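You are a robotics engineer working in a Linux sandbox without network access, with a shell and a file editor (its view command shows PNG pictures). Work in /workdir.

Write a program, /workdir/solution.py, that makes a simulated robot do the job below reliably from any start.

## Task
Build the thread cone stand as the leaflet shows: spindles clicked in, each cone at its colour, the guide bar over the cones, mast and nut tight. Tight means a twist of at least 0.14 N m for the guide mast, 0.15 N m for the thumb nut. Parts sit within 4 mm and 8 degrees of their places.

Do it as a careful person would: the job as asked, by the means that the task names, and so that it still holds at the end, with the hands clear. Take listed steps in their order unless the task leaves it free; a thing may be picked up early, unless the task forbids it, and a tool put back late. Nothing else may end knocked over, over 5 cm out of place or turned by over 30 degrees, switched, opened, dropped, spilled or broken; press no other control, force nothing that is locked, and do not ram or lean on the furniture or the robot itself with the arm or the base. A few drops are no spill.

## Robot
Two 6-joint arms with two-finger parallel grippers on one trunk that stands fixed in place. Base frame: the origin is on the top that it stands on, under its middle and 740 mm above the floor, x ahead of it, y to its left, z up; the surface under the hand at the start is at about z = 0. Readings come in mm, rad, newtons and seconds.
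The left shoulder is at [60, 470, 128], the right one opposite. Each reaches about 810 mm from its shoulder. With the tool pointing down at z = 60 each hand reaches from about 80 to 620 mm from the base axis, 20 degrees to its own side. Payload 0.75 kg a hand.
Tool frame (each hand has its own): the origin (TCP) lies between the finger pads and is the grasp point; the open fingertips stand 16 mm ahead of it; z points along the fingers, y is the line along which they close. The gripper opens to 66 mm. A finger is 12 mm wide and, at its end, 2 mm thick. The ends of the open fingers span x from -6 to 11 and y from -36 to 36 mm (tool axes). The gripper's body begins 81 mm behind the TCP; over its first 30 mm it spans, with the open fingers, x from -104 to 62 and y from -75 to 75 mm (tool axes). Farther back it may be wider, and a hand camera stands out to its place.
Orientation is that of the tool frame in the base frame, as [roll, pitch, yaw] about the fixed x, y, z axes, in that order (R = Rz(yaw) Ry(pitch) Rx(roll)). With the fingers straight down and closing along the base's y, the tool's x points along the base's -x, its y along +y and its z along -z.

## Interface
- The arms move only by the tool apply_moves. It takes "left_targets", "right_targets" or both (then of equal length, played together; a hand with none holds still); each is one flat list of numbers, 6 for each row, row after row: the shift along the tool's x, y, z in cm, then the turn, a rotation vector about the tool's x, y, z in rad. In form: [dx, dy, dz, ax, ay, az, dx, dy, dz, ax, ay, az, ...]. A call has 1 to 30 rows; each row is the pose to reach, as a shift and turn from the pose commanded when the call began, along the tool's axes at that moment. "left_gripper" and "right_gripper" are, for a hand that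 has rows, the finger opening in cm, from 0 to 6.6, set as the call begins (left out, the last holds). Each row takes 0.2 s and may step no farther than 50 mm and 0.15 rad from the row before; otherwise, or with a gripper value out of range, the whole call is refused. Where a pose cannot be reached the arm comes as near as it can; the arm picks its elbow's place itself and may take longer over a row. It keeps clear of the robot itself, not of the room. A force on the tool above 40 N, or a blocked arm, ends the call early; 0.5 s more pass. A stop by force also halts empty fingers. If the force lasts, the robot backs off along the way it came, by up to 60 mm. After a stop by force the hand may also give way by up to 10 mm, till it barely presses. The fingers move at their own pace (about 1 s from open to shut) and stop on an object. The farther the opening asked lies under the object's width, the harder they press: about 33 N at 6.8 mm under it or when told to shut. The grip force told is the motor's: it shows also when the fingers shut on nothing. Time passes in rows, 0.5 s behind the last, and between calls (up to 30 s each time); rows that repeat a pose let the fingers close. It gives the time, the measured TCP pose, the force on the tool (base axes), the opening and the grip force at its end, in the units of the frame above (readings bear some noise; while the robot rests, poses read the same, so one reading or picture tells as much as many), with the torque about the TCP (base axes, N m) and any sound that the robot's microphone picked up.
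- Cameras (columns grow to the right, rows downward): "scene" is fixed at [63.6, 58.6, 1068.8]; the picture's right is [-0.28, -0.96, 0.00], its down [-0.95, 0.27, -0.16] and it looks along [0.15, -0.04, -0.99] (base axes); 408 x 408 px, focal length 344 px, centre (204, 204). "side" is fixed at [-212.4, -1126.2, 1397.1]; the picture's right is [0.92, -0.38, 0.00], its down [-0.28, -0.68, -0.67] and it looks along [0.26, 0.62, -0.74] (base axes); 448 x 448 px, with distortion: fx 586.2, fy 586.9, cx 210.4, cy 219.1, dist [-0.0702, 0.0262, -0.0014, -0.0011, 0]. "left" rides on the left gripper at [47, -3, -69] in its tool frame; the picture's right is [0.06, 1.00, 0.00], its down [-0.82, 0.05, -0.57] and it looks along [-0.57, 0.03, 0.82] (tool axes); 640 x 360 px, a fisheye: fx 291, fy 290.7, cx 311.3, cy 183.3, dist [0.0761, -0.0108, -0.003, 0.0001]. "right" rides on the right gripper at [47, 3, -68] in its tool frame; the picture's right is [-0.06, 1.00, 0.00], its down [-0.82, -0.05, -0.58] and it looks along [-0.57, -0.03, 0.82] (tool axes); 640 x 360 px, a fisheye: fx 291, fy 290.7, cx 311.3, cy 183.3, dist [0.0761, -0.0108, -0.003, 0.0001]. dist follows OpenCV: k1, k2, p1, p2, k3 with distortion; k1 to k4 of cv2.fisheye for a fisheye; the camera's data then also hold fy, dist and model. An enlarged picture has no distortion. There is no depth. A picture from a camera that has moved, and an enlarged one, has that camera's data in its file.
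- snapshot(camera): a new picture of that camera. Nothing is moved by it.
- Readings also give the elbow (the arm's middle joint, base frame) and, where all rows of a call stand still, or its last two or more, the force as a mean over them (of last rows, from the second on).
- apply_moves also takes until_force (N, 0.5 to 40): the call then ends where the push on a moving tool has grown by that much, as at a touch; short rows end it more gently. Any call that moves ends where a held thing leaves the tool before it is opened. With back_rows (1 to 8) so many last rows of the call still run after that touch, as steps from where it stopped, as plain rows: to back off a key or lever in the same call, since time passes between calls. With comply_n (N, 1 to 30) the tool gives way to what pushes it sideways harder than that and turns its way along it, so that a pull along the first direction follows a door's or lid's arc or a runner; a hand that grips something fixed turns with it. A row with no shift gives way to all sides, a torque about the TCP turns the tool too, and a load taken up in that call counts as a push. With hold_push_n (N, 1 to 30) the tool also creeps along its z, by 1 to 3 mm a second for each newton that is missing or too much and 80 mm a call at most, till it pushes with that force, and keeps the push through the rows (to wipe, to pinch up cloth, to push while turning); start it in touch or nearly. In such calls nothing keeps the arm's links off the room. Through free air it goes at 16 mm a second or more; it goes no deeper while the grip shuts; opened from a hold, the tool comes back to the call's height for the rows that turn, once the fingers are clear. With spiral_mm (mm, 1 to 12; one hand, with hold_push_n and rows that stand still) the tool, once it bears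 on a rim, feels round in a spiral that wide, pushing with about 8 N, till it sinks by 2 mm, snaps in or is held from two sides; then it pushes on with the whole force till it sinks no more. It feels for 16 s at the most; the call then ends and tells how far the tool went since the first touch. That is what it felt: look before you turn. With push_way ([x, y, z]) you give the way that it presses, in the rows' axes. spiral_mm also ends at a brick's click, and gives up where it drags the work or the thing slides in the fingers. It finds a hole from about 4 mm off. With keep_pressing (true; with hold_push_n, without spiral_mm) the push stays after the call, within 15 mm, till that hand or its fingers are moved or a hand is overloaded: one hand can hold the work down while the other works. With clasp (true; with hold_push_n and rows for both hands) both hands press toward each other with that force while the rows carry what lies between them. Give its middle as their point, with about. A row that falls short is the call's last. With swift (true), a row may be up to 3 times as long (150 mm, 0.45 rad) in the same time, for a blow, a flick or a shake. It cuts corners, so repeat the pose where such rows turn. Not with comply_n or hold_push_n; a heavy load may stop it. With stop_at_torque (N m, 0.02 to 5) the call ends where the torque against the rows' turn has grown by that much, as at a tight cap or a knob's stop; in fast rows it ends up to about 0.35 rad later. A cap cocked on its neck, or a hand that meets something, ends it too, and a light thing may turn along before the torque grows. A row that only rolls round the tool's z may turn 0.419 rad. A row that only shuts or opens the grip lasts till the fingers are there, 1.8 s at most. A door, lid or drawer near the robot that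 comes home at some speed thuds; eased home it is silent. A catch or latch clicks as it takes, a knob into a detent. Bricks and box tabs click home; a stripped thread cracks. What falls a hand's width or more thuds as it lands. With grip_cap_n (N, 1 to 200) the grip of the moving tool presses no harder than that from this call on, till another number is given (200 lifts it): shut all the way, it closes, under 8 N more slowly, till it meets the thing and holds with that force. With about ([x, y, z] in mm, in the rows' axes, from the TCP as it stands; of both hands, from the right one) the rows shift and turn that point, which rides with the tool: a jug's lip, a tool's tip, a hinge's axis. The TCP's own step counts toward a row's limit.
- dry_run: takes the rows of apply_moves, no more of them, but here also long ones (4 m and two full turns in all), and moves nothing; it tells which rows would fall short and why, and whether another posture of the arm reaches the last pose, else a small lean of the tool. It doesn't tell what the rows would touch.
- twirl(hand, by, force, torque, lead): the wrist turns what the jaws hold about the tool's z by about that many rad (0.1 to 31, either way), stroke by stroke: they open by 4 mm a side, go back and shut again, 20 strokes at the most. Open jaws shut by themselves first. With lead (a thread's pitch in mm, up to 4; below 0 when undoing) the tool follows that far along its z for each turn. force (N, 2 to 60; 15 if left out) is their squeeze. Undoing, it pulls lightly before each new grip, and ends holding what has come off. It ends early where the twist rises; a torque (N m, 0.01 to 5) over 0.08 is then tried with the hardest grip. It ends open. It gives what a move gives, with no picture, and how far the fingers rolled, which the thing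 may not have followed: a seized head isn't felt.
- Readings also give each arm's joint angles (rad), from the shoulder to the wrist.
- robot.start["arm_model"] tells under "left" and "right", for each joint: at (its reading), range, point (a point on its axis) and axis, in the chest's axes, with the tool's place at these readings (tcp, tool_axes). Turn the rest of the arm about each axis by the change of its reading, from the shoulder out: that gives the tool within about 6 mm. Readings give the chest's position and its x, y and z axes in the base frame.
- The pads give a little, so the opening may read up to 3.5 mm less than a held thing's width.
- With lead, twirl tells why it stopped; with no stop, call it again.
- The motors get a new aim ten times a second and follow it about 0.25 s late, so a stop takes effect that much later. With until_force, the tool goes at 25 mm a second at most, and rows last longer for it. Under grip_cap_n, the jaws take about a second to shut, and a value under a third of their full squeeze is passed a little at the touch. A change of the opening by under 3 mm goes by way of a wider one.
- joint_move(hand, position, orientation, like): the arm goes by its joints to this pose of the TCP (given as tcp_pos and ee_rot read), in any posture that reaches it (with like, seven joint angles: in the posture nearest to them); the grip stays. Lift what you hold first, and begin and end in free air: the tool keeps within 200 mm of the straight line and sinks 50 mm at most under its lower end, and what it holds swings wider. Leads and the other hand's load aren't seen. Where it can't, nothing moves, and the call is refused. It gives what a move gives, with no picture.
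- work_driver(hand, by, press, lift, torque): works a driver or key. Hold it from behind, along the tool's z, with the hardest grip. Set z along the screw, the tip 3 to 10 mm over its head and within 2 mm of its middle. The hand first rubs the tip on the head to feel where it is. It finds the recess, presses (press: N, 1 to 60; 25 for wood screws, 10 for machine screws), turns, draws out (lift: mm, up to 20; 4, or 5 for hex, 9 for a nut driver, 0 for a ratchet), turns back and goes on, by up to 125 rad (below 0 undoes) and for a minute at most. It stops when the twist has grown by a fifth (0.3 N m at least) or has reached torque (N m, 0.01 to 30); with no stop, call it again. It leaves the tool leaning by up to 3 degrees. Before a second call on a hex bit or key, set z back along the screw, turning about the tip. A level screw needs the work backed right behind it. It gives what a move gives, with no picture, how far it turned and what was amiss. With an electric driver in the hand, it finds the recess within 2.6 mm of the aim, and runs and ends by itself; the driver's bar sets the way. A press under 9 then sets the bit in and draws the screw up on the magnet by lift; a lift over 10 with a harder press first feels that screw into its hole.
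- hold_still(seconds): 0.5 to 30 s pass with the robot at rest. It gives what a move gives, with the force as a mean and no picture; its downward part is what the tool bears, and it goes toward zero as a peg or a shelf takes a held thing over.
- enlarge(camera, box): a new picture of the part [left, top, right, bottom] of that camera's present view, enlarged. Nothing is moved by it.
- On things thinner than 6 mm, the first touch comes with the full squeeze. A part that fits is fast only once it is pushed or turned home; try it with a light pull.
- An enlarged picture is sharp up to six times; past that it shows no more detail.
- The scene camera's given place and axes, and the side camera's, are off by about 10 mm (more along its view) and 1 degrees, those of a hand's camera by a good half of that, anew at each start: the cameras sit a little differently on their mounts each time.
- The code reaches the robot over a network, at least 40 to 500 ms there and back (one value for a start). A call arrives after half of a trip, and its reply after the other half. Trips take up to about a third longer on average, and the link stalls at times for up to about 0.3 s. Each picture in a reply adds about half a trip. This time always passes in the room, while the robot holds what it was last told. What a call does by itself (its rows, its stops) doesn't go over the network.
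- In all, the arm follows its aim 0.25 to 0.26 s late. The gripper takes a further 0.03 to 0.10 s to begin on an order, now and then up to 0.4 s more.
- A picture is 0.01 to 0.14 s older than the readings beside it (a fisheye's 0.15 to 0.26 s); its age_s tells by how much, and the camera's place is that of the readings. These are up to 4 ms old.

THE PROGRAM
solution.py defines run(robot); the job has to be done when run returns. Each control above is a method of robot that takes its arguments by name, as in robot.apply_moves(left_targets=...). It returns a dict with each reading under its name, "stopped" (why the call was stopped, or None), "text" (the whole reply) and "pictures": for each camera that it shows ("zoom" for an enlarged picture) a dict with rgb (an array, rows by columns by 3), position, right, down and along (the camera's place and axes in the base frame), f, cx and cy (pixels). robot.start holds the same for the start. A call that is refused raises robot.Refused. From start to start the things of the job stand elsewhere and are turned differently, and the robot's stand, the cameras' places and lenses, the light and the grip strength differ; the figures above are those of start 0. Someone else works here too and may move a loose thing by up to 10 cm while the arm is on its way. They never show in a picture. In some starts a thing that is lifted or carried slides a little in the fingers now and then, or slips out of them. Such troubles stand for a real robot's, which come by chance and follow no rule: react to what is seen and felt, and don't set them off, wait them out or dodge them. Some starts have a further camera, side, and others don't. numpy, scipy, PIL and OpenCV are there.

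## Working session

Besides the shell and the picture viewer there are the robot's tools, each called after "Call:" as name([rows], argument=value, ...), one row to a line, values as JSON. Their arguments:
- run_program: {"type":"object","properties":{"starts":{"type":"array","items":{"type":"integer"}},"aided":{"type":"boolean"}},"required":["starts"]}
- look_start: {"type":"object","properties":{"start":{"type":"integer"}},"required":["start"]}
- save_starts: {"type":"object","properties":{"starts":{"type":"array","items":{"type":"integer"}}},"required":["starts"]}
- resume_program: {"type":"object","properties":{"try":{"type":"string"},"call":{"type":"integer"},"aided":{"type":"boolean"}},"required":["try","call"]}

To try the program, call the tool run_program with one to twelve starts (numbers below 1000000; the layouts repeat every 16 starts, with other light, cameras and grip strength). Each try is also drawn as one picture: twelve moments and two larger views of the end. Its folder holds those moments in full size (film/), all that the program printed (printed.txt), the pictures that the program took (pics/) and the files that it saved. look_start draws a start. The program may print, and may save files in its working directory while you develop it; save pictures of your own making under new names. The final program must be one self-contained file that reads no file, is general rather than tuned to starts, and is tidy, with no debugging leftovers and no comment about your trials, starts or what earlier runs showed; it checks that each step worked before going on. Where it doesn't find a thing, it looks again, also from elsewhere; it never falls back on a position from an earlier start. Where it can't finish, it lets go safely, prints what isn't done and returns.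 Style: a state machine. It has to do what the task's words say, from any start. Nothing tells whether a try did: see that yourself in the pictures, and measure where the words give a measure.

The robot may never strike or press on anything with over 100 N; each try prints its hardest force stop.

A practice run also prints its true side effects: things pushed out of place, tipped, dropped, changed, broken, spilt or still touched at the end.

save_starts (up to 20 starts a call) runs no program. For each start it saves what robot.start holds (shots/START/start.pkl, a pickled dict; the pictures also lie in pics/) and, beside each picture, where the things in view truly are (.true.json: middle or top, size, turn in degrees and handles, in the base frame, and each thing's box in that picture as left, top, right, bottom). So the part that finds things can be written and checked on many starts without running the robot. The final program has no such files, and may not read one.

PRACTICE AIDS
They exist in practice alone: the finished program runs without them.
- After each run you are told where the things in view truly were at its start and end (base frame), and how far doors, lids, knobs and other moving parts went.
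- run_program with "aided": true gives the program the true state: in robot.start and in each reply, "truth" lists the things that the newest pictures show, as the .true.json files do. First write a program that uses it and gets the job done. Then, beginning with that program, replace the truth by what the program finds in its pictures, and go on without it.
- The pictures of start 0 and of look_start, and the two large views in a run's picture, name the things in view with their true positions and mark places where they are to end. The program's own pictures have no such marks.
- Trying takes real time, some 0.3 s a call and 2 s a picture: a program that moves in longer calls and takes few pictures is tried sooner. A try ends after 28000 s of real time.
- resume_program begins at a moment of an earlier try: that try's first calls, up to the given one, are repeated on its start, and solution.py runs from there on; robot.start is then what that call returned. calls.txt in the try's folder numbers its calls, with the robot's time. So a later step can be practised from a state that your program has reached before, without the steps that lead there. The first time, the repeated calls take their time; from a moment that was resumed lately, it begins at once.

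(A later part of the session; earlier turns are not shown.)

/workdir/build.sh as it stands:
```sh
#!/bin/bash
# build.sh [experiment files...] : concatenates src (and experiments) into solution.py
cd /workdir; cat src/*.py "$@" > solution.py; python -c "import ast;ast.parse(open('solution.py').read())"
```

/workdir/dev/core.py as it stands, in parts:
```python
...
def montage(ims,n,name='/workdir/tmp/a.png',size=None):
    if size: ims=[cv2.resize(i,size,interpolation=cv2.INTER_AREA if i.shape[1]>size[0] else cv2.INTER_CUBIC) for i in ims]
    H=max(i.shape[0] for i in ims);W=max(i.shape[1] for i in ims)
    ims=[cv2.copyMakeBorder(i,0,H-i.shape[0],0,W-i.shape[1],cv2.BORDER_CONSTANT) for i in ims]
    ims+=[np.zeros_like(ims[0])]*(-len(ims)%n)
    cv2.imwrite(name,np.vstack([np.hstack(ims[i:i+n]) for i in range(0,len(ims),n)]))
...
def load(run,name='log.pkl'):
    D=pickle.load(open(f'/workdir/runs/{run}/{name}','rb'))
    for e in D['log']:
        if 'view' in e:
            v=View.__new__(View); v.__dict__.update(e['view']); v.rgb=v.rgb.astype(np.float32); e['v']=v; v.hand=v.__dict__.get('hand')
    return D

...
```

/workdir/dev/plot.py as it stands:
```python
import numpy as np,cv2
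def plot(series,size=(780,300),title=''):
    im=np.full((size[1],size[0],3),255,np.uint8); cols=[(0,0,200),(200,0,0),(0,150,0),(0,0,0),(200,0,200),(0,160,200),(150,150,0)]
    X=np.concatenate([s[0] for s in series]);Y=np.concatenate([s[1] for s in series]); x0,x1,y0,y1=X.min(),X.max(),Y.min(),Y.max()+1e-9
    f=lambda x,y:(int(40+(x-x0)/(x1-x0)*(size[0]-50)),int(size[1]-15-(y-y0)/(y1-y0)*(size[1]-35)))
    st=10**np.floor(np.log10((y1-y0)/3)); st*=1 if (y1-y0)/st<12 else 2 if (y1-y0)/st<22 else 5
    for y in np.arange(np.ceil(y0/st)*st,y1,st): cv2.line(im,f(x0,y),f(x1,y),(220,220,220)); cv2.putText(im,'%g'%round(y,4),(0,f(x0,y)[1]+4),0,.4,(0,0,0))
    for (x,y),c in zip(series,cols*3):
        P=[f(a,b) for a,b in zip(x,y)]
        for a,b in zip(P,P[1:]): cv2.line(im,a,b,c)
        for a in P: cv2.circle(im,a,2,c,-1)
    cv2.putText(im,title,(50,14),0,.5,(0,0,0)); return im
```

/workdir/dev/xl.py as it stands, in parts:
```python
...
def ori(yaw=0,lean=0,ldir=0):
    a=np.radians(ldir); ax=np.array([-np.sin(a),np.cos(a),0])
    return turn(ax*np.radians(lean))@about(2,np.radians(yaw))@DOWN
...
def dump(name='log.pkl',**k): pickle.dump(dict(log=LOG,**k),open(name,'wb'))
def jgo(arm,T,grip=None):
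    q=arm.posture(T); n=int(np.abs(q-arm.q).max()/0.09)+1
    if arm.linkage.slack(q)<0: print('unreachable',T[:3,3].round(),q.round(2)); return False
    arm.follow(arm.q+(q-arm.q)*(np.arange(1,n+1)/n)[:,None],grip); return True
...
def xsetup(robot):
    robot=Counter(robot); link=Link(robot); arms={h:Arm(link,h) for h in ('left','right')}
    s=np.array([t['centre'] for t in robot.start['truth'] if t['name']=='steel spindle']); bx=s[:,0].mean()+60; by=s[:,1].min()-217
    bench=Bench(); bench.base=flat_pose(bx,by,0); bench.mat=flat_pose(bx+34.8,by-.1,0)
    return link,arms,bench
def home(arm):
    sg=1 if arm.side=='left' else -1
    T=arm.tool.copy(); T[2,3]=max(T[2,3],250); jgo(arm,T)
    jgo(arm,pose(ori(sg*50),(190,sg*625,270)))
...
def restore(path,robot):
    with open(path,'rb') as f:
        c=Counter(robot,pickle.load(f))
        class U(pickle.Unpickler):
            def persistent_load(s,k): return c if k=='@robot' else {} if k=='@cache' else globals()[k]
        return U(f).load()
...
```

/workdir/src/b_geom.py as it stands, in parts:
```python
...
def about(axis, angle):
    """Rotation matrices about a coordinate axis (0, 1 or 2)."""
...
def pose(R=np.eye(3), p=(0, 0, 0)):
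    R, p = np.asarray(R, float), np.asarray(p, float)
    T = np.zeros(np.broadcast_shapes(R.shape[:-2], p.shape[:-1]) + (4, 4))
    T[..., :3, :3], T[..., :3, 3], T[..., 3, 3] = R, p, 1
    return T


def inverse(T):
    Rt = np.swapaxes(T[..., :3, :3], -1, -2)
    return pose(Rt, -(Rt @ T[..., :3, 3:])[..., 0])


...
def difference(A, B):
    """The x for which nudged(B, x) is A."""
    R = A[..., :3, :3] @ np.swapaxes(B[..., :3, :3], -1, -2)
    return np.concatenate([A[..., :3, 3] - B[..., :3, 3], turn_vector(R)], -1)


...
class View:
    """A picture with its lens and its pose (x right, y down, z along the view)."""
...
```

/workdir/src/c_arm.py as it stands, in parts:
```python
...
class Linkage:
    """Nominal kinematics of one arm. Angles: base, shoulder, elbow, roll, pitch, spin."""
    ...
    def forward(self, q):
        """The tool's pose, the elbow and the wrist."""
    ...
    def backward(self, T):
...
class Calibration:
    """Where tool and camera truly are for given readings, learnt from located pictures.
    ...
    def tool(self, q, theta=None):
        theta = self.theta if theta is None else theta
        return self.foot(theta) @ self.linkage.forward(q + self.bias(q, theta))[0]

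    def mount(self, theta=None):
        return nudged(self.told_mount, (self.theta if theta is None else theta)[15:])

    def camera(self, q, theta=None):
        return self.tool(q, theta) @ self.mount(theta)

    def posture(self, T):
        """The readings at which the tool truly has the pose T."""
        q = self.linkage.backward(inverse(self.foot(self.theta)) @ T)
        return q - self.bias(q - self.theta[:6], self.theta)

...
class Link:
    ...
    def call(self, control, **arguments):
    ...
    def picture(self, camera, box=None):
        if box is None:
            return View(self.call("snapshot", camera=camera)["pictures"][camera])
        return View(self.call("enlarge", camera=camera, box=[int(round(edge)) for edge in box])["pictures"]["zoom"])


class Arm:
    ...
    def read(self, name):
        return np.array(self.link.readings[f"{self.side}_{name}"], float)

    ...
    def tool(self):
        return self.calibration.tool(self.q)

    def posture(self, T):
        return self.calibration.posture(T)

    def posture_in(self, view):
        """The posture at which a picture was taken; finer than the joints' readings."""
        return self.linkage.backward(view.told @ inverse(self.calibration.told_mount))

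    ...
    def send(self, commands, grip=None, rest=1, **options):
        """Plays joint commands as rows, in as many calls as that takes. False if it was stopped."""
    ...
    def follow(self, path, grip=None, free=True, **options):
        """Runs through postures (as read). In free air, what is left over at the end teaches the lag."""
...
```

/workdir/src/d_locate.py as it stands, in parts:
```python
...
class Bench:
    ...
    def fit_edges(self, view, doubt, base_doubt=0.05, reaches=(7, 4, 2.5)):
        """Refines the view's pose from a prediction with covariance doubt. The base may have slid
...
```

View /workdir/tmp/a.png

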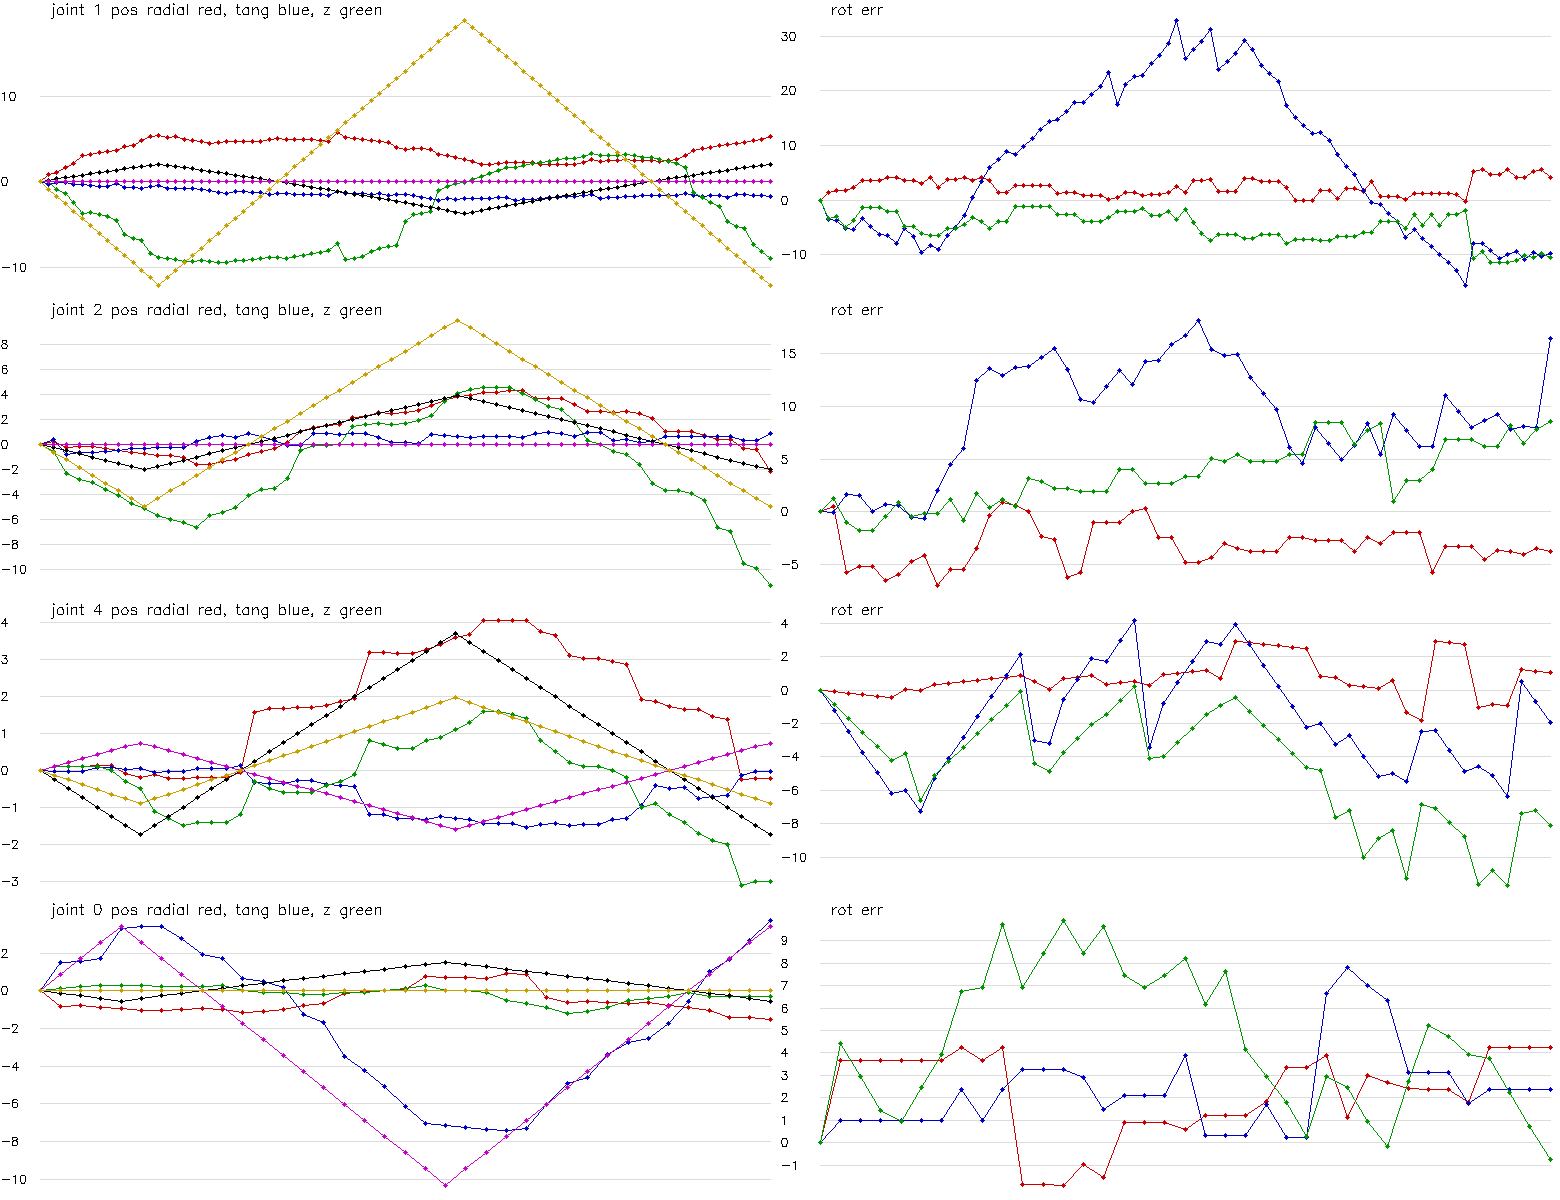

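```bash
cd /workdir && cat > dev/x8.py <<'E'
def jm(a,c):
    T=a.linkage.forward(c)[0]; like=np.insert(c*a.linkage.sign,2,0)
    a.link.call('joint_move',hand=a.side,position=T[:3,3].tolist(),orientation=Rotation.from_matrix(T[:3,:3]).as_euler('xyz').tolist(),like=like.tolist()); a.command=c.copy()
def run(robot):
    link,arms,bench=xsetup(robot); a=arms['left']; home(arms['right']); R=[]
    def rec(tag): R.append((tag,a.command.copy(),a.q,a.read('tcp_pos'),a.read('ee_rot'),link.readings['time_s']))
    q=np.array([-1.3,.35,1.3,.6,.9,-1.3]); a.follow(a.q+(q-a.q)*np.linspace(0,1,31)[1:,None]); rec('go')
    try:
        jm(a,a.command); print(link.readings['text'][-300:])
        for j,n in ((0,10),(2,14),(4,16)):
            for sg,m in ((1,n//2),(-1,n+6),(1,n//2+6)):
                for i in range(m):
                    c=a.command.copy(); c[j]+=sg*.0015; jm(a,c); rec(f'jm{j}')
        for sg,m in ((1,5),(-1,16),(1,11)):
            for i in range(m):
                c=a.command.copy(); c[0]+=sg*.0015; a.send([c],rest=0); rec('row0')
        for sg,m in ((1,5),(-1,16),(1,11)):
            for i in range(m):
                c=a.command.copy(); c[0]+=sg*.0015; a.send([c],rest=3); rec('rest0')
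        for i in range(20):
            c=a.command.copy(); c[0]+=(-1)**i*.0001; a.send([c],rest=0); rec('tiny0')
        for i in range(20):
            c=a.command.copy(); c[0]+=(-1)**i*.02; a.send([c],rest=0); rec('big0')
        for i in range(20):
            c=a.command.copy(); c[0]+=(-1)**i*.02; jm(a,c); rec('jbig0')
    finally: pickle.dump(R,open('sys.pkl','wb'))
E
./build.sh dev/xl.py dev/x8.py
```

```text
(no output)
```

Call:
run_program(starts=[4], aided=true)

```text
start 4: the program ran to its end; ended at 284 s after 245 calls; force stops 0; side effects: none; picture: runs/018_start4/film.png
truly, at the start (base frame, mm): cone adapter middle [491.0, 309.0, 26.0], turned -25.0 degrees; cone adapter middle [343.0, 454.0, 26.0], turned 137.0 degrees; cone adapter middle [340.0, 389.0, 26.0], turned 25.0 degrees; cone adapter middle [115.0, 344.0, 17.0], turned -176.0 degrees; overlocker cone middle [123.0, -311.0, 41.0], turned -87.0 degrees; overlocker cone middle [365.0, -244.0, 50.0], turned -22.0 degrees; overlocker cone middle [282.0, -202.0, 50.0], turned 35.0 degrees; overlocker cone middle [350.0, -165.0, 50.0], turned -90.0 degrees; thread guide bar middle [455.0, 50.0, 24.0], turned -90.0 degrees; steel spindle middle [260.0, 412.0, 53.0], turned -90.0 degrees; steel spindle middle [260.0, 367.0, 53.0], turned -90.0 degrees; steel spindle middle [260.0, 322.0, 53.0], turned -90.0 degrees; steel spindle middle [260.0, 277.0, 53.0], turned -90.0 degrees; guide mast middle [440.0, 250.0, 93.0], turned -90.0 degrees; thumb nut middle [475.0, -138.0, 17.0], turned -176.0 degrees; cone stand base middle [320.0, 60.0, 23.0], turned -90.0 degrees
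truly, at the end (base frame, mm): cone adapter middle [491.0, 309.0, 26.0], turned -25.0 degrees; cone adapter middle [343.0, 454.0, 26.0], turned 137.0 degrees; cone adapter middle [340.0, 389.0, 26.0], turned 25.0 degrees; cone adapter middle [115.0, 344.0, 17.0], turned -176.0 degrees; overlocker cone middle [123.0, -311.0, 41.0], turned -87.0 degrees; overlocker cone middle [365.0, -244.0, 50.0], turned -22.0 degrees; overlocker cone middle [282.0, -202.0, 50.0], turned 35.0 degrees; overlocker cone middle [350.0, -165.0, 50.0], turned -90.0 degrees; thread guide bar middle [455.0, 50.0, 24.0], turned -90.0 degrees; steel spindle middle [260.0, 412.0, 53.0], turned -90.0 degrees; steel spindle middle [260.0, 367.0, 53.0], turned -90.0 degrees; steel spindle middle [260.0, 322.0, 53.0], turned -90.0 degrees; steel spindle middle [260.0, 277.0, 53.0], turned -90.0 degrees; guide mast middle [440.0, 250.0, 93.0], turned -90.0 degrees; thumb nut middle [475.0, -138.0, 17.0], turned -176.0 degrees; cone stand base middle [320.0, 60.0, 23.0], turned -90.0 degrees
rce: [2.5, -2.5, 0.4]
right_ft_torque: [0.0, -0.09, -0.02]
right_width: 65.9
right_finger_force: 0.1
right_joint angles: [-0.86, -0.508, 0.0, 1.92, 0.0, 1.744, 0.007]
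right_elbow: [-1.1, -399.0, 418.9]
chest position: [-0.0, 0.0, 128.1]
chest axes: [[1.0, 0.0, 0.0], [0.0, 1.0, 0.0], [0.0, 0.0, 1.0]]
```

```bash
cd /workdir/dev && cat > v25.py <<'E'
from core import *
from plot import plot
R=pickle.load(open(f'../runs/{sys.argv[1]}/sys.pkl','rb'))
ims=[]
for tag in dict.fromkeys(x[0] for x in R):
    r=[x for x in R if x[0]==tag]
    if len(r)<3: continue
    j=int(tag[-1]); c=np.array([x[1] for x in r]); q=np.array([x[2] for x in r]); n=np.arange(len(r))
    ims.append(plot([(n,(q[:,k]-c[0,k])*1e3+k*.1) for k in range(6)]+[(n,(c[:,j]-c[0,j])*1e3)],title=f'{tag} dt={(r[-1][5]-r[0][5])/len(r):.1f} r b g k m y'))
montage(ims,2)
E
python v25.py 018_start4
```

```text
(no output)
```

View /workdir/tmp/a.png

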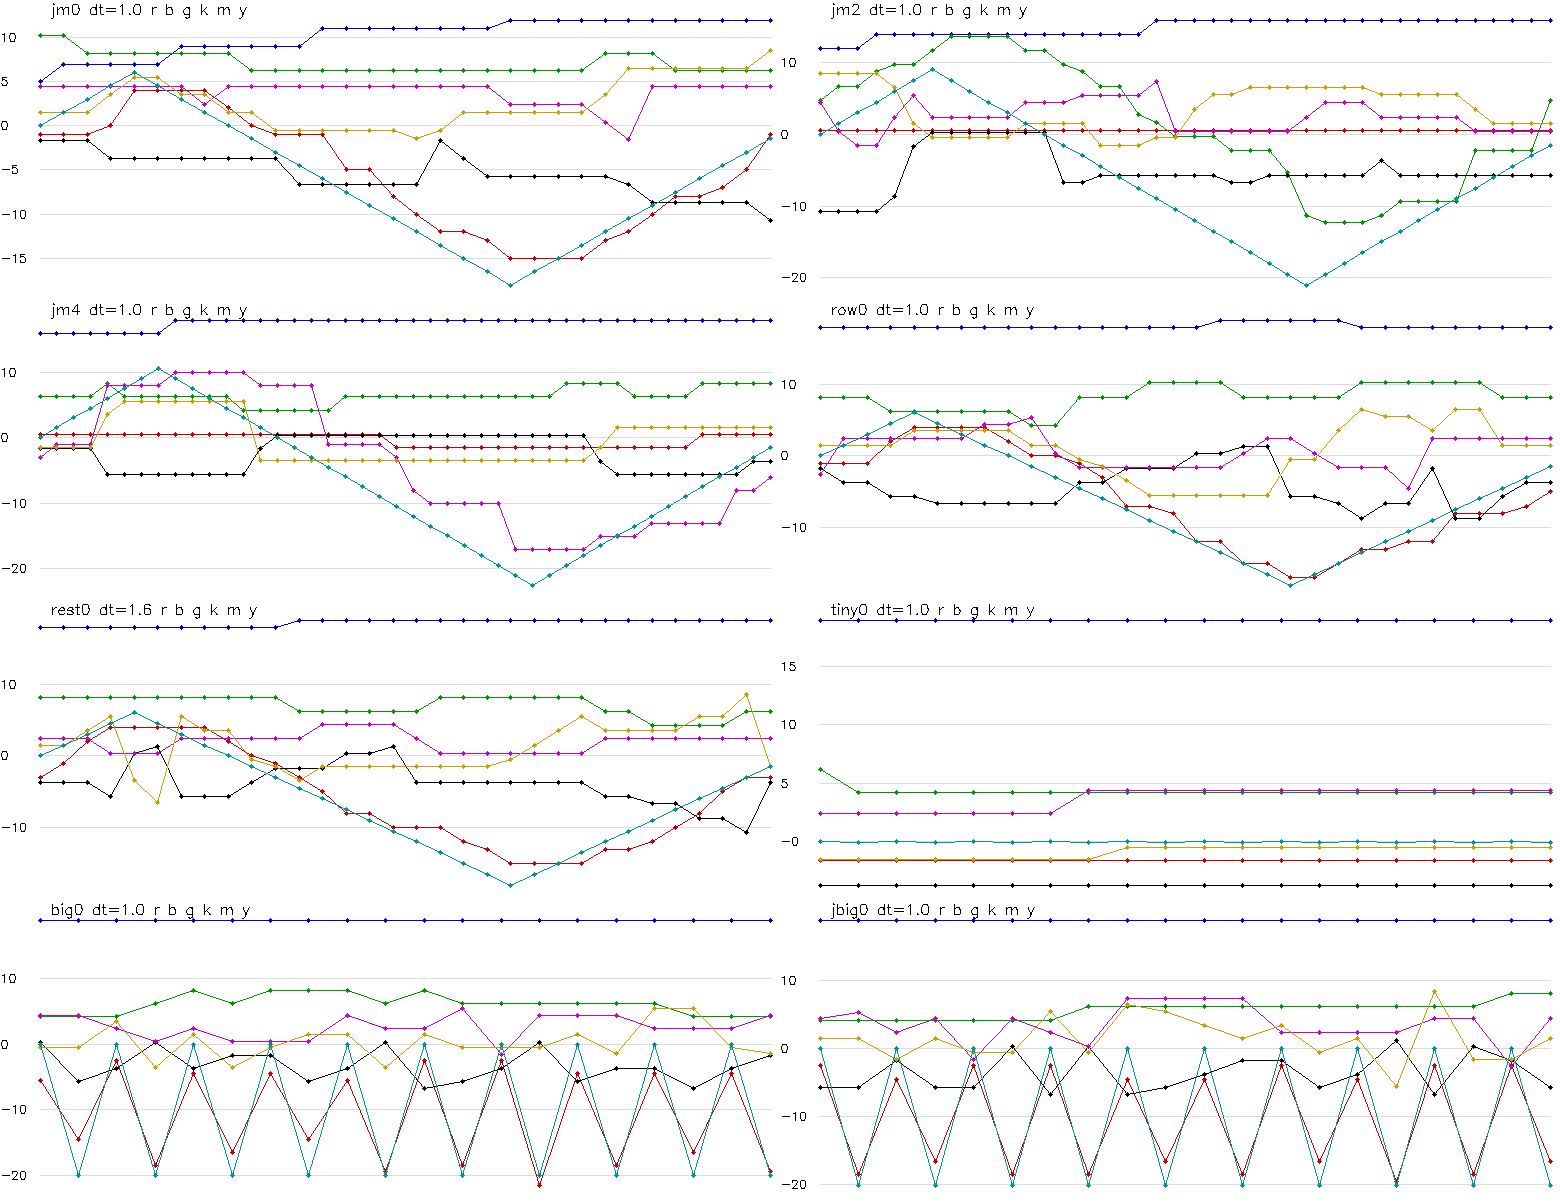

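```bash
cd /workdir/dev && python - <<'E'
from core import *
for run in ('016_start4','015_start4','014_start4','012_start4'):
    D=load(run); E=[e for e in D['log'] if 'qc' in e]
    d=np.array([e['q']-e['qc'] for e in E])*1e3
    p=np.array([difference(e['view']['T'],e['pred']) for e in E if e['n'][0]+e['n'][1]>60])
    print(run,len(E),'read-told',d.mean(0),d.std(0),'| located-pred sd',p[:,:3].std(0),p[:,3:].std(0)*1e3)
D=load('012_start4'); E=[e for e in D['log'] if 'qc' in e]
for a,b in zip(E,E[1:]):
    if np.abs(a['qc']-b['qc']).max()<.03:
        print(b['tag'],((b['qc']-a['qc'])*1e3).round(1),'told',(difference(b['pred'],a['pred'])[3:]*1e3).round(1),'seen',(difference(b['view']['T'],a['view']['T'])[3:]*1e3).round(1),b['n'])
E
```

```text
016_start4 5 read-told [-0.71 -0.58 -1.2  -2.68 -0.42  2.64] [3.28 2.66 4.63 0.45 2.28 4.16] | located-pred sd [0. 0. 0.] [0. 0. 0.]
015_start4 5 read-told [-3.27 -0.45  1.03  1.14 -2.53 -2.29] [0.82 2.31 4.26 0.42 3.1  0.68] | located-pred sd [0.08 0.13 0.05] [0.8  0.64 0.57]
014_start4 3 read-told [-3.85 -0.71  1.44  1.49 -4.03 -2.31] [0.89 0.41 0.22 0.19 0.2  0.79] | located-pred sd [0.23 0.13 0.19] [0.75 0.52 0.19]Traceback (most recent call last):
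  File "<stdin>", line 3, in <module>
  File "/workdir/dev/core.py", line 15, in load
    D=pickle.load(open(f'/workdir/runs/{run}/{name}','rb'))
                  ~~~~^^^^^^^^^^^^^^^^^^^^^^^^^^^^^^^^^^^^
FileNotFoundError: [Errno 2] No such file or directory: '/workdir/runs/012_start4/log.pkl'
```

```bash
cd /workdir && cat > dev/x9.py <<'E'
def run(robot):
    link,arms,bench,th=restore('/workdir/runs/013_start4/ck_cal.pkl',robot); a=arms['left']; bx,by=bench.base[:2,3]; R=[]
    def rec(tag):
        v=link.picture('left'); q=a.posture_in(v); v.T=a.calibration.camera(q); I,_,n1,n2=bench.fit_edges(v,np.diag(np.r_[[4.]*3,[.02]*3]**2))
        R.append(dict(tag=tag,cmd=a.command.copy(),q=a.q,pos=a.read('tcp_pos'),rot=a.read('ee_rot'),qt=q,T=v.T,I=I,n=(n1,n2),told=v.told))
    try:
        T=pose(ori(-60,25,100),(bx-20,by-40,140)); jgo(a,T,66); rec('go'); print(a.q,R[-1]['n'])
        for sg,m in ((1,8),(-1,14)):
            for i in range(m):
                c=a.command.copy(); c[0]+=sg*.0015; a.send([c],rest=0); rec('b')
        for i in range(4): a.link.call('hold_still',seconds=1); rec('still')
        for i in range(14):
            c=a.command.copy(); c[1]+=.002; a.send([c],rest=0); rec('s')
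    finally: pickle.dump((R,a.calibration.theta,a.calibration.told_mount),open('sys.pkl','wb'))
E
./build.sh dev/xl.py dev/x9.py
```

```text
(no output)
```

Call:
resume_program(try="013_start4", call=18, aided=true)

```text
start 4: the program ran to its end; ended at 117 s after 82 calls; force stops 0; side effects: none; picture: runs/019_start4/film.png
truly, at the start (base frame, mm): cone adapter middle [491.0, 309.0, 26.0], turned -25.0 degrees; cone adapter middle [343.0, 454.0, 26.0], turned 137.0 degrees; cone adapter middle [340.0, 389.0, 26.0], turned 25.0 degrees; cone adapter middle [115.0, 344.0, 17.0], turned -176.0 degrees; overlocker cone middle [123.0, -311.0, 41.0], turned -87.0 degrees; overlocker cone middle [365.0, -244.0, 50.0], turned -22.0 degrees; overlocker cone middle [282.0, -202.0, 50.0], turned 35.0 degrees; overlocker cone middle [350.0, -165.0, 50.0], turned -90.0 degrees; thread guide bar middle [455.0, 50.0, 24.0], turned -90.0 degrees; steel spindle middle [260.0, 412.0, 53.0], turned -90.0 degrees; steel spindle middle [260.0, 367.0, 53.0], turned -90.0 degrees; steel spindle middle [260.0, 322.0, 53.0], turned -90.0 degrees; steel spindle middle [260.0, 277.0, 53.0], turned -90.0 degrees; guide mast middle [440.0, 250.0, 93.0], turned -90.0 degrees; thumb nut middle [475.0, -138.0, 17.0], turned -176.0 degrees; cone stand base middle [320.0, 60.0, 23.0], turned -90.0 degrees
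truly, at the end (base frame, mm): cone adapter middle [491.0, 309.0, 26.0], turned -25.0 degrees; cone adapter middle [343.0, 454.0, 26.0], turned 137.0 degrees; cone adapter middle [340.0, 389.0, 26.0], turned 25.0 degrees; cone adapter middle [115.0, 344.0, 17.0], turned -176.0 degrees; overlocker cone middle [123.0, -311.0, 41.0], turned -87.0 degrees; overlocker cone middle [365.0, -244.0, 50.0], turned -22.0 degrees; overlocker cone middle [282.0, -202.0, 50.0], turned 35.0 degrees; overlocker cone middle [350.0, -165.0, 50.0], turned -90.0 degrees; thread guide bar middle [455.0, 50.0, 24.0], turned -90.0 degrees; steel spindle middle [260.0, 412.0, 53.0], turned -90.0 degrees; steel spindle middle [260.0, 367.0, 53.0], turned -90.0 degrees; steel spindle middle [260.0, 322.0, 53.0], turned -90.0 degrees; steel spindle middle [260.0, 277.0, 53.0], turned -90.0 degrees; guide mast middle [440.0, 250.0, 93.0], turned -90.0 degrees; thumb nut middle [475.0, -138.0, 17.0], turned -176.0 degrees; cone stand base middle [320.0, 60.0, 23.0], turned -90.0 degrees
[-1.   0.3  1.6 -0.2  0.9  0. ] (31, 115)
```

```bash
cd /workdir/dev && cat > v26.py <<'E'
from core import *
from plot import plot
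R,theta,tm=pickle.load(open('../runs/019_start4/sys.pkl','rb'))
s=pickle.load(open('../shots/4/start.pkl','rb')); L=Linkage(s['arm_model']['left'],np.array(s['chest position']))
cal=Calibration(L,View(s['pictures']['left']).told); cal.theta=theta
n=np.arange(len(R)); 
q=np.array([r['q'] for r in R]); qt=np.array([r['qt'] for r in R]); c=np.array([r['cmd'] for r in R])
Tr=np.array([pose(Rotation.from_euler('xyz',r['rot']).as_matrix(),r['pos']) for r in R]); qr=L.backward(Tr)
Ts=np.array([r['T'] for r in R])@inverse(cal.mount()); qs=cal.posture(Ts)
ims=[plot([(n,(x[:,k]-qs[0,k])*1e3) for x in (qs,qt,q,qr)]+[(n,(c[:,k]-c[0,k])*1e3)],title=f'j{k} seen red, told blue, joints green, tcp black, cmd m') for k in range(6)]
B=about(2,q[0,0])
for k in (0,1,2): ims.append(plot([(n,(difference(x,Ts[0])[:,:3]@B)[:,k]) for x in (Ts,cal.tool(qt),cal.tool(q),cal.tool(qr))],title='pos %d'%k))
montage(ims,2)
for nm,x in (('told',qt),('joints',q),('tcp',qr)): d=difference(cal.tool(x),Ts); print(nm,d[:,:3].std(0),d[:,3:].std(0)*1e3)
E
python v26.py
```

```text
told [0.09 0.1  0.12] [0.24 0.25 0.2 ]
joints [0.31 0.22 0.44] [1.12 0.82 1.01]
tcp [0.18 0.1  0.13] [0.91 0.85 1.02]
```

View /workdir/tmp/a.png

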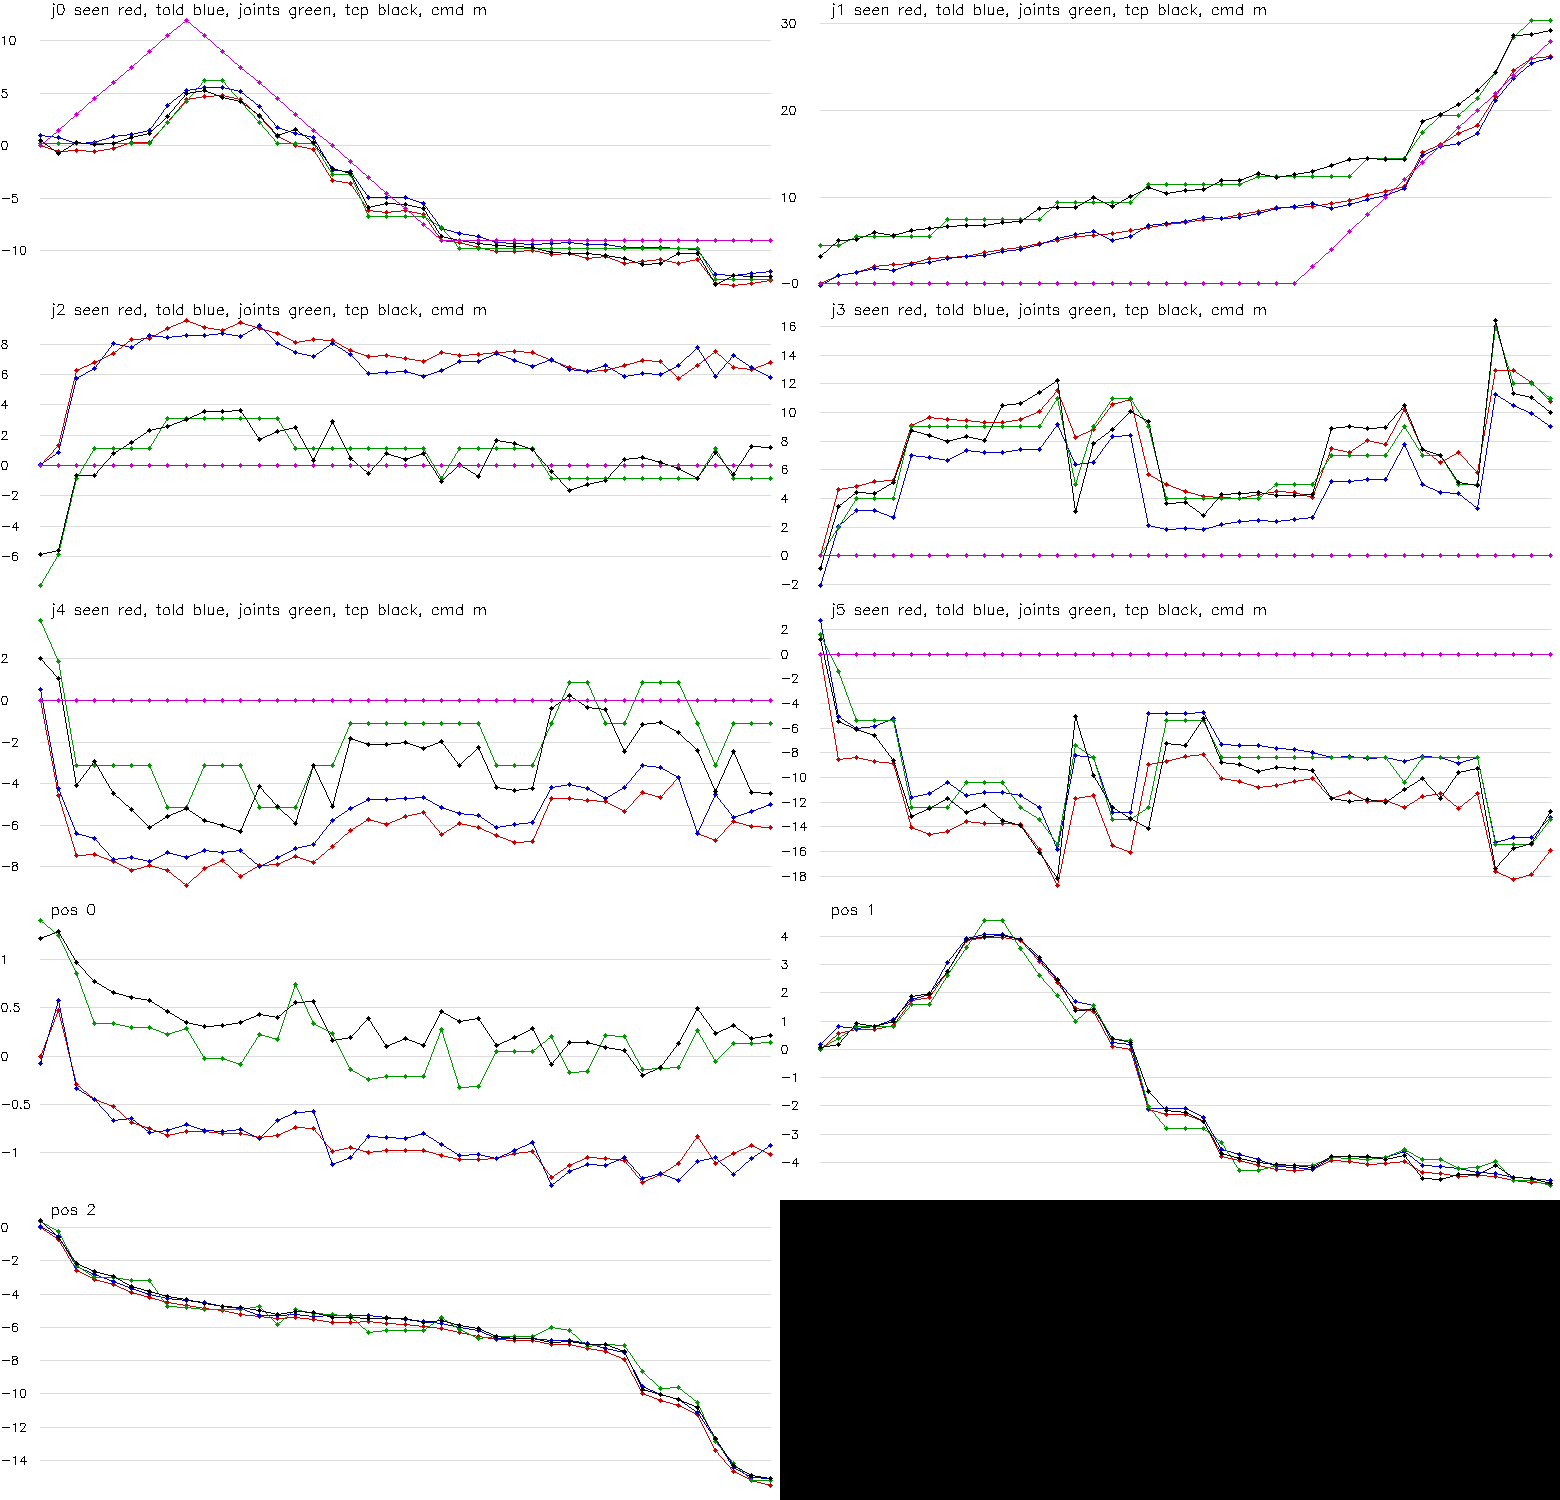

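```bash
cd /workdir/dev
python - <<'E'
from core import *
np.set_printoptions(precision=4)
for k in (4,5,8):
  s=pickle.load(open(f'../shots/{k}/start.pkl','rb'))
  for h in ('left','right'):
    m=s['arm_model'][h]; L=Linkage(m,np.array(s['chest position']))
    Tr=pose(Rotation.from_euler('xyz',s[h+'_ee_rot']).as_matrix(),s[h+'_tcp_pos']); q=np.array(s[h+'_joint angles'])[L.JOINTS]*L.sign
    print(k,h,difference(L.start,Tr),difference(L.forward(q)[0],Tr),np.r_[L.shoulder,L.upper,L.fore,L.hand,L.crank])
print(m); print({k:v for k,v in s['pictures']['right'].items() if k!='rgb'})
R,theta,tm=pickle.load(open('../runs/019_start4/sys.pkl','rb'))
s=pickle.load(open('../shots/4/start.pkl','rb')); L=Linkage(s['arm_model']['left'],np.array(s['chest position']))
Tr=np.array([pose(Rotation.from_euler('xyz',r['rot']).as_matrix(),r['pos']) for r in R]); told=np.array([r['told'] for r in R]); q=np.array([r['q'] for r in R])
print(difference(inverse(Tr)@told,tm).mean(0),difference(inverse(Tr)@told,tm).std(0)); print(difference(L.forward(q)[0],Tr).mean(0))
E
```

```text
4 left [ 0.1    -0.1     0.      0.0003 -0.0001  0.0001] [-0.1486 -0.0998 -0.5044  0.0018  0.0027 -0.0016] [ 60.     470.     128.1    305.8412 300.0002 199.7041   0.1959]
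4 right [ 0.      0.      0.1    -0.0006  0.001  -0.0002] [0.1243 0.3704 0.1592 0.0004 0.0014 0.0014] [  60.     -470.      128.1     305.8613  300.0538  199.7135    0.1958]
5 left [ 0.1    -0.1     0.      0.0004  0.0008  0.0007] [-0.0008  0.0051  0.2943  0.0005  0.0012 -0.0004] [ 60.1    469.9    128.     305.8674 300.0495 199.7091   0.1959]
5 right [ 0.2    -0.2    -0.1    -0.0005  0.     -0.0002] [ 0.5977 -0.4343 -0.3733 -0.001   0.0004  0.0004] [  60.1    -470.1     128.      305.8857  299.9738  199.7253    0.1961]
8 left [-0.1     0.1    -0.1    -0.0005 -0.001  -0.0007] [-0.4879 -0.2882  0.2242 -0.0012 -0.0001 -0.0024] [ 59.9    469.9    128.     305.9232 299.9488 199.71     0.196 ]
8 right [-0.      0.      0.2    -0.0002 -0.0006  0.0006] [ 0.0835 -0.4208  0.2222 -0.001  -0.0003  0.0019] [  59.9    -470.1     128.      305.9062  299.9751  199.7528    0.1961]
{'at': [-0.35744, 0.04171, 0.0, 1.58336, -0.0014, 1.55579, -0.35692], 'range': [[-3.05433, 3.05433], [-1.81514, 1.22173], [0.0, 0.0], [0.03491, 3.10669], [-3.05433, 3.05433], [-1.8326, 2.19911], [-3.05433, 3.05433]], 'point': [[60.0, -470.0, -48.0], [60.0, -470.0, 0.0], [60.0, -470.0, 0.0], [127.5, -495.2, 297.3], [314.5, -565.1, 286.4], [408.1, -600.0, 281.0], [404.2, -598.7, 176.3]], 'axis': [[0.0, 0.0, 1.0], [0.3499, 0.9368, 0.0], [0.0, 0.0, 0.0], [0.3499, 0.9368, 0.0], [0.9354, -0.3494, -0.0543], [0.3498, 0.9368, -0.0013], [-0.0372, 0.0125, -0.9992]], 'slides': [False, False, False, False, False, False, False], 'tcp': [400.7, -597.5, 81.4], 'tool_axes': [[-0.9993, 0.001, 0.0364], [0.0015, 0.9999, 0.0124], [-0.0364, 0.0125, -0.9993]]}
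{'position': array([ 355.5, -595.8,  279.5]), 'right': array([0.0629, 0.998 , 0.0103]), 'down': array([ 0.8358, -0.0584,  0.5459]), 'along': array([ 0.5454, -0.0258, -0.8378]), 'f': 291.0, 'cx': 311.3, 'cy': 183.3, 'fy': 290.7, 'dist': array([ 0.0761, -0.0108, -0.003 ,  0.0001]), 'model': 'fisheye', 'age_s': 0.204}
[ 1.1304  0.1886 -0.4273  0.001  -0.0003 -0.0004] [0.1727 0.1549 0.1046 0.0011 0.0008 0.0009]
[-0.1518  0.1379 -0.0238  0.0009  0.0001 -0.0014]
```

```bash
cd /workdir/dev && ls ../runs/*/log.pkl; python - <<'E'
from core import *
np.set_printoptions(precision=2)
s=pickle.load(open('../shots/4/start.pkl','rb')); L=Linkage(s['arm_model']['left'],np.array(s['chest position'])); tm=inverse(L.start)@View(s['pictures']['left']).told
print(tm[:3,3])
for run in ('016_start4','015_start4','013_start4'):
    D=load(run)
    for e in [e for e in D['log'] if 'qc' in e]: print(run,e['tag'],e['q'].round(1),(difference(inverse(L.forward(e['q'])[0])@e['view']['told'],tm)*[1,1,1,1e3,1e3,1e3]).round(1))
E
```

```text
../runs/004_start8/log.pkl
../runs/005_start8/log.pkl
../runs/006_start10/log.pkl
../runs/006_start4/log.pkl
../runs/006_start8/log.pkl
../runs/009_start4/log.pkl
../runs/009_start8/log.pkl
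../runs/010_start5/log.pkl
../runs/011_start4/log.pkl
../runs/013_start4/log.pkl
../runs/014_start4/log.pkl
../runs/015_start4/log.pkl
../runs/016_start4/log.pkl
[ 46.53  -2.16 -67.18]
016_start4 s0_over [-0.7  0.2  1.9 -0.1  1.6  2.9] [ 1.3 -1.5 -0.2  0.2 -2.9 -2.5]
016_start4 s0_up [-0.7  0.2  1.8 -0.1  1.7  2.9] [ 1.2 -1.6 -0.6  0.5 -1.8 -1. ]
016_start4 s0_h1 [-1.3  0.6  1.3  0.6  0.9 -1.3] [ 1.5  0.3 -0.1 -1.2 -0.3 -1.6]
016_start4 t [-1.3  0.6  1.3  0.6  0.9 -1.3] [ 0.8 -0.6 -0.7  1.  -1.6 -0.5]
016_start4 t [-1.3  0.6  1.3  0.7  0.9 -1.4] [ 1.2  0.4  0.1 -0.6 -0.1 -1.2]
015_start4 tw [-1.   0.5  1.1 -0.   1.6  2.8] [ 0.8 -1.5 -0.4 -0.4 -1.7 -0.9]
015_start4 tw [-1.   0.5  1.1 -0.   1.6  2.8] [ 0.6 -1.4  0.1  0.1 -3.1 -0.8]
015_start4 tw [-1.   0.5  1.1 -0.   1.6  2.8] [ 0.5 -1.6  0.1 -0.6 -3.5 -0.8]
015_start4 tw [-1.   0.5  1.1 -0.   1.6  2.8] [ 0.5 -1.8 -0.   0.3 -2.5 -1.6]
015_start4 tw [-1.   0.5  1.1 -0.   1.6  0.7] [ 1.1 -0.1  0.2  0.9 -1.4 -0.8]
013_start4 cal0 [-1.   0.2  1.2 -0.   1.7 -1. ] [-0.1 -0.2 -0.4  1.3 -1.5 -2. ]
013_start4 cal1 [-1.   0.1  1.7 -0.1  1.1  0.1] [ 1.3 -0.2 -0.4  0.5 -0.9 -0.4]
013_start4 cal2 [-1.  -0.1  2.1 -0.1  0.4 -0.7] [ 0.2  0.8 -0.4 -0.2 -1.8 -3.2]
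013_start4 cal3 [-0.9  0.   1.8 -0.3  1.  -2. ] [-0.7 -1.2 -0.6  1.1 -1.9 -2.2]
013_start4 cal4 [-1.3  0.1  1.8  0.6  1.1 -1.1] [ 0.8 -0.   0.1 -0.2 -1.  -1.5]
013_start4 cal5 [-0.7  0.2  1.6 -0.6  1.2  1.5] [ 2.4 -0.4 -0.9  0.7 -1.9 -1.7]
013_start4 mast_over [-0.5  0.3  1.3 -0.   1.6  2. ] [ 1.3 -1.  -0.2  2.4 -1.9 -1. ]
013_start4 mast_near [-0.5  0.3  1.4 -0.   1.4  2. ] [ 1.4 -1.  -0.3  1.3 -2.5 -0.8]
013_start4 mast_shut [-0.5  0.3  1.4 -0.   1.4  2. ] [ 0.9 -1.  -0.2  1.2 -3.1  0. ]
013_start4 mast_up [-0.5  0.3  1.3 -0.   1.6  2. ] [ 1.6 -0.8 -1.1 -0.3 -1.4 -2.4]
013_start4 h0 [-0.5  0.3  1.3 -0.   1.6  2. ] [ 1.5 -0.6 -1.9 -2.  -1.1 -2.7]
013_start4 h1 [-1.   0.4  1.1 -0.   1.6 -0.1] [ 0.7  0.1 -0.4  0.6 -2.  -2. ]
013_start4 h2 [-1.   0.4  1.1 -0.   1.6 -0.1] [ 0.6 -0.1  0.2  1.  -1.8 -1.1]
013_start4 h3 [-1.   0.4  1.1 -0.   1.6 -0.1] [ 1.  -0.  -0.5  1.4 -1.1 -1.3]
013_start4 h4 [-1.   0.4  1.1 -0.   1.5 -2.5] [ 0.  -1.2 -0.6 -0.9 -1.6 -8.4]
013_start4 h4 [-1.   0.4  1.1 -0.   1.6 -0.1] [ 0.6 -0.   0.6  0.5  0.4  2.2]
013_start4 h4 [-1.   0.4  1.1 -0.   1.5  2.4] [ 1.2 -1.8  0.4  1.9 -4.3  2.6]
```

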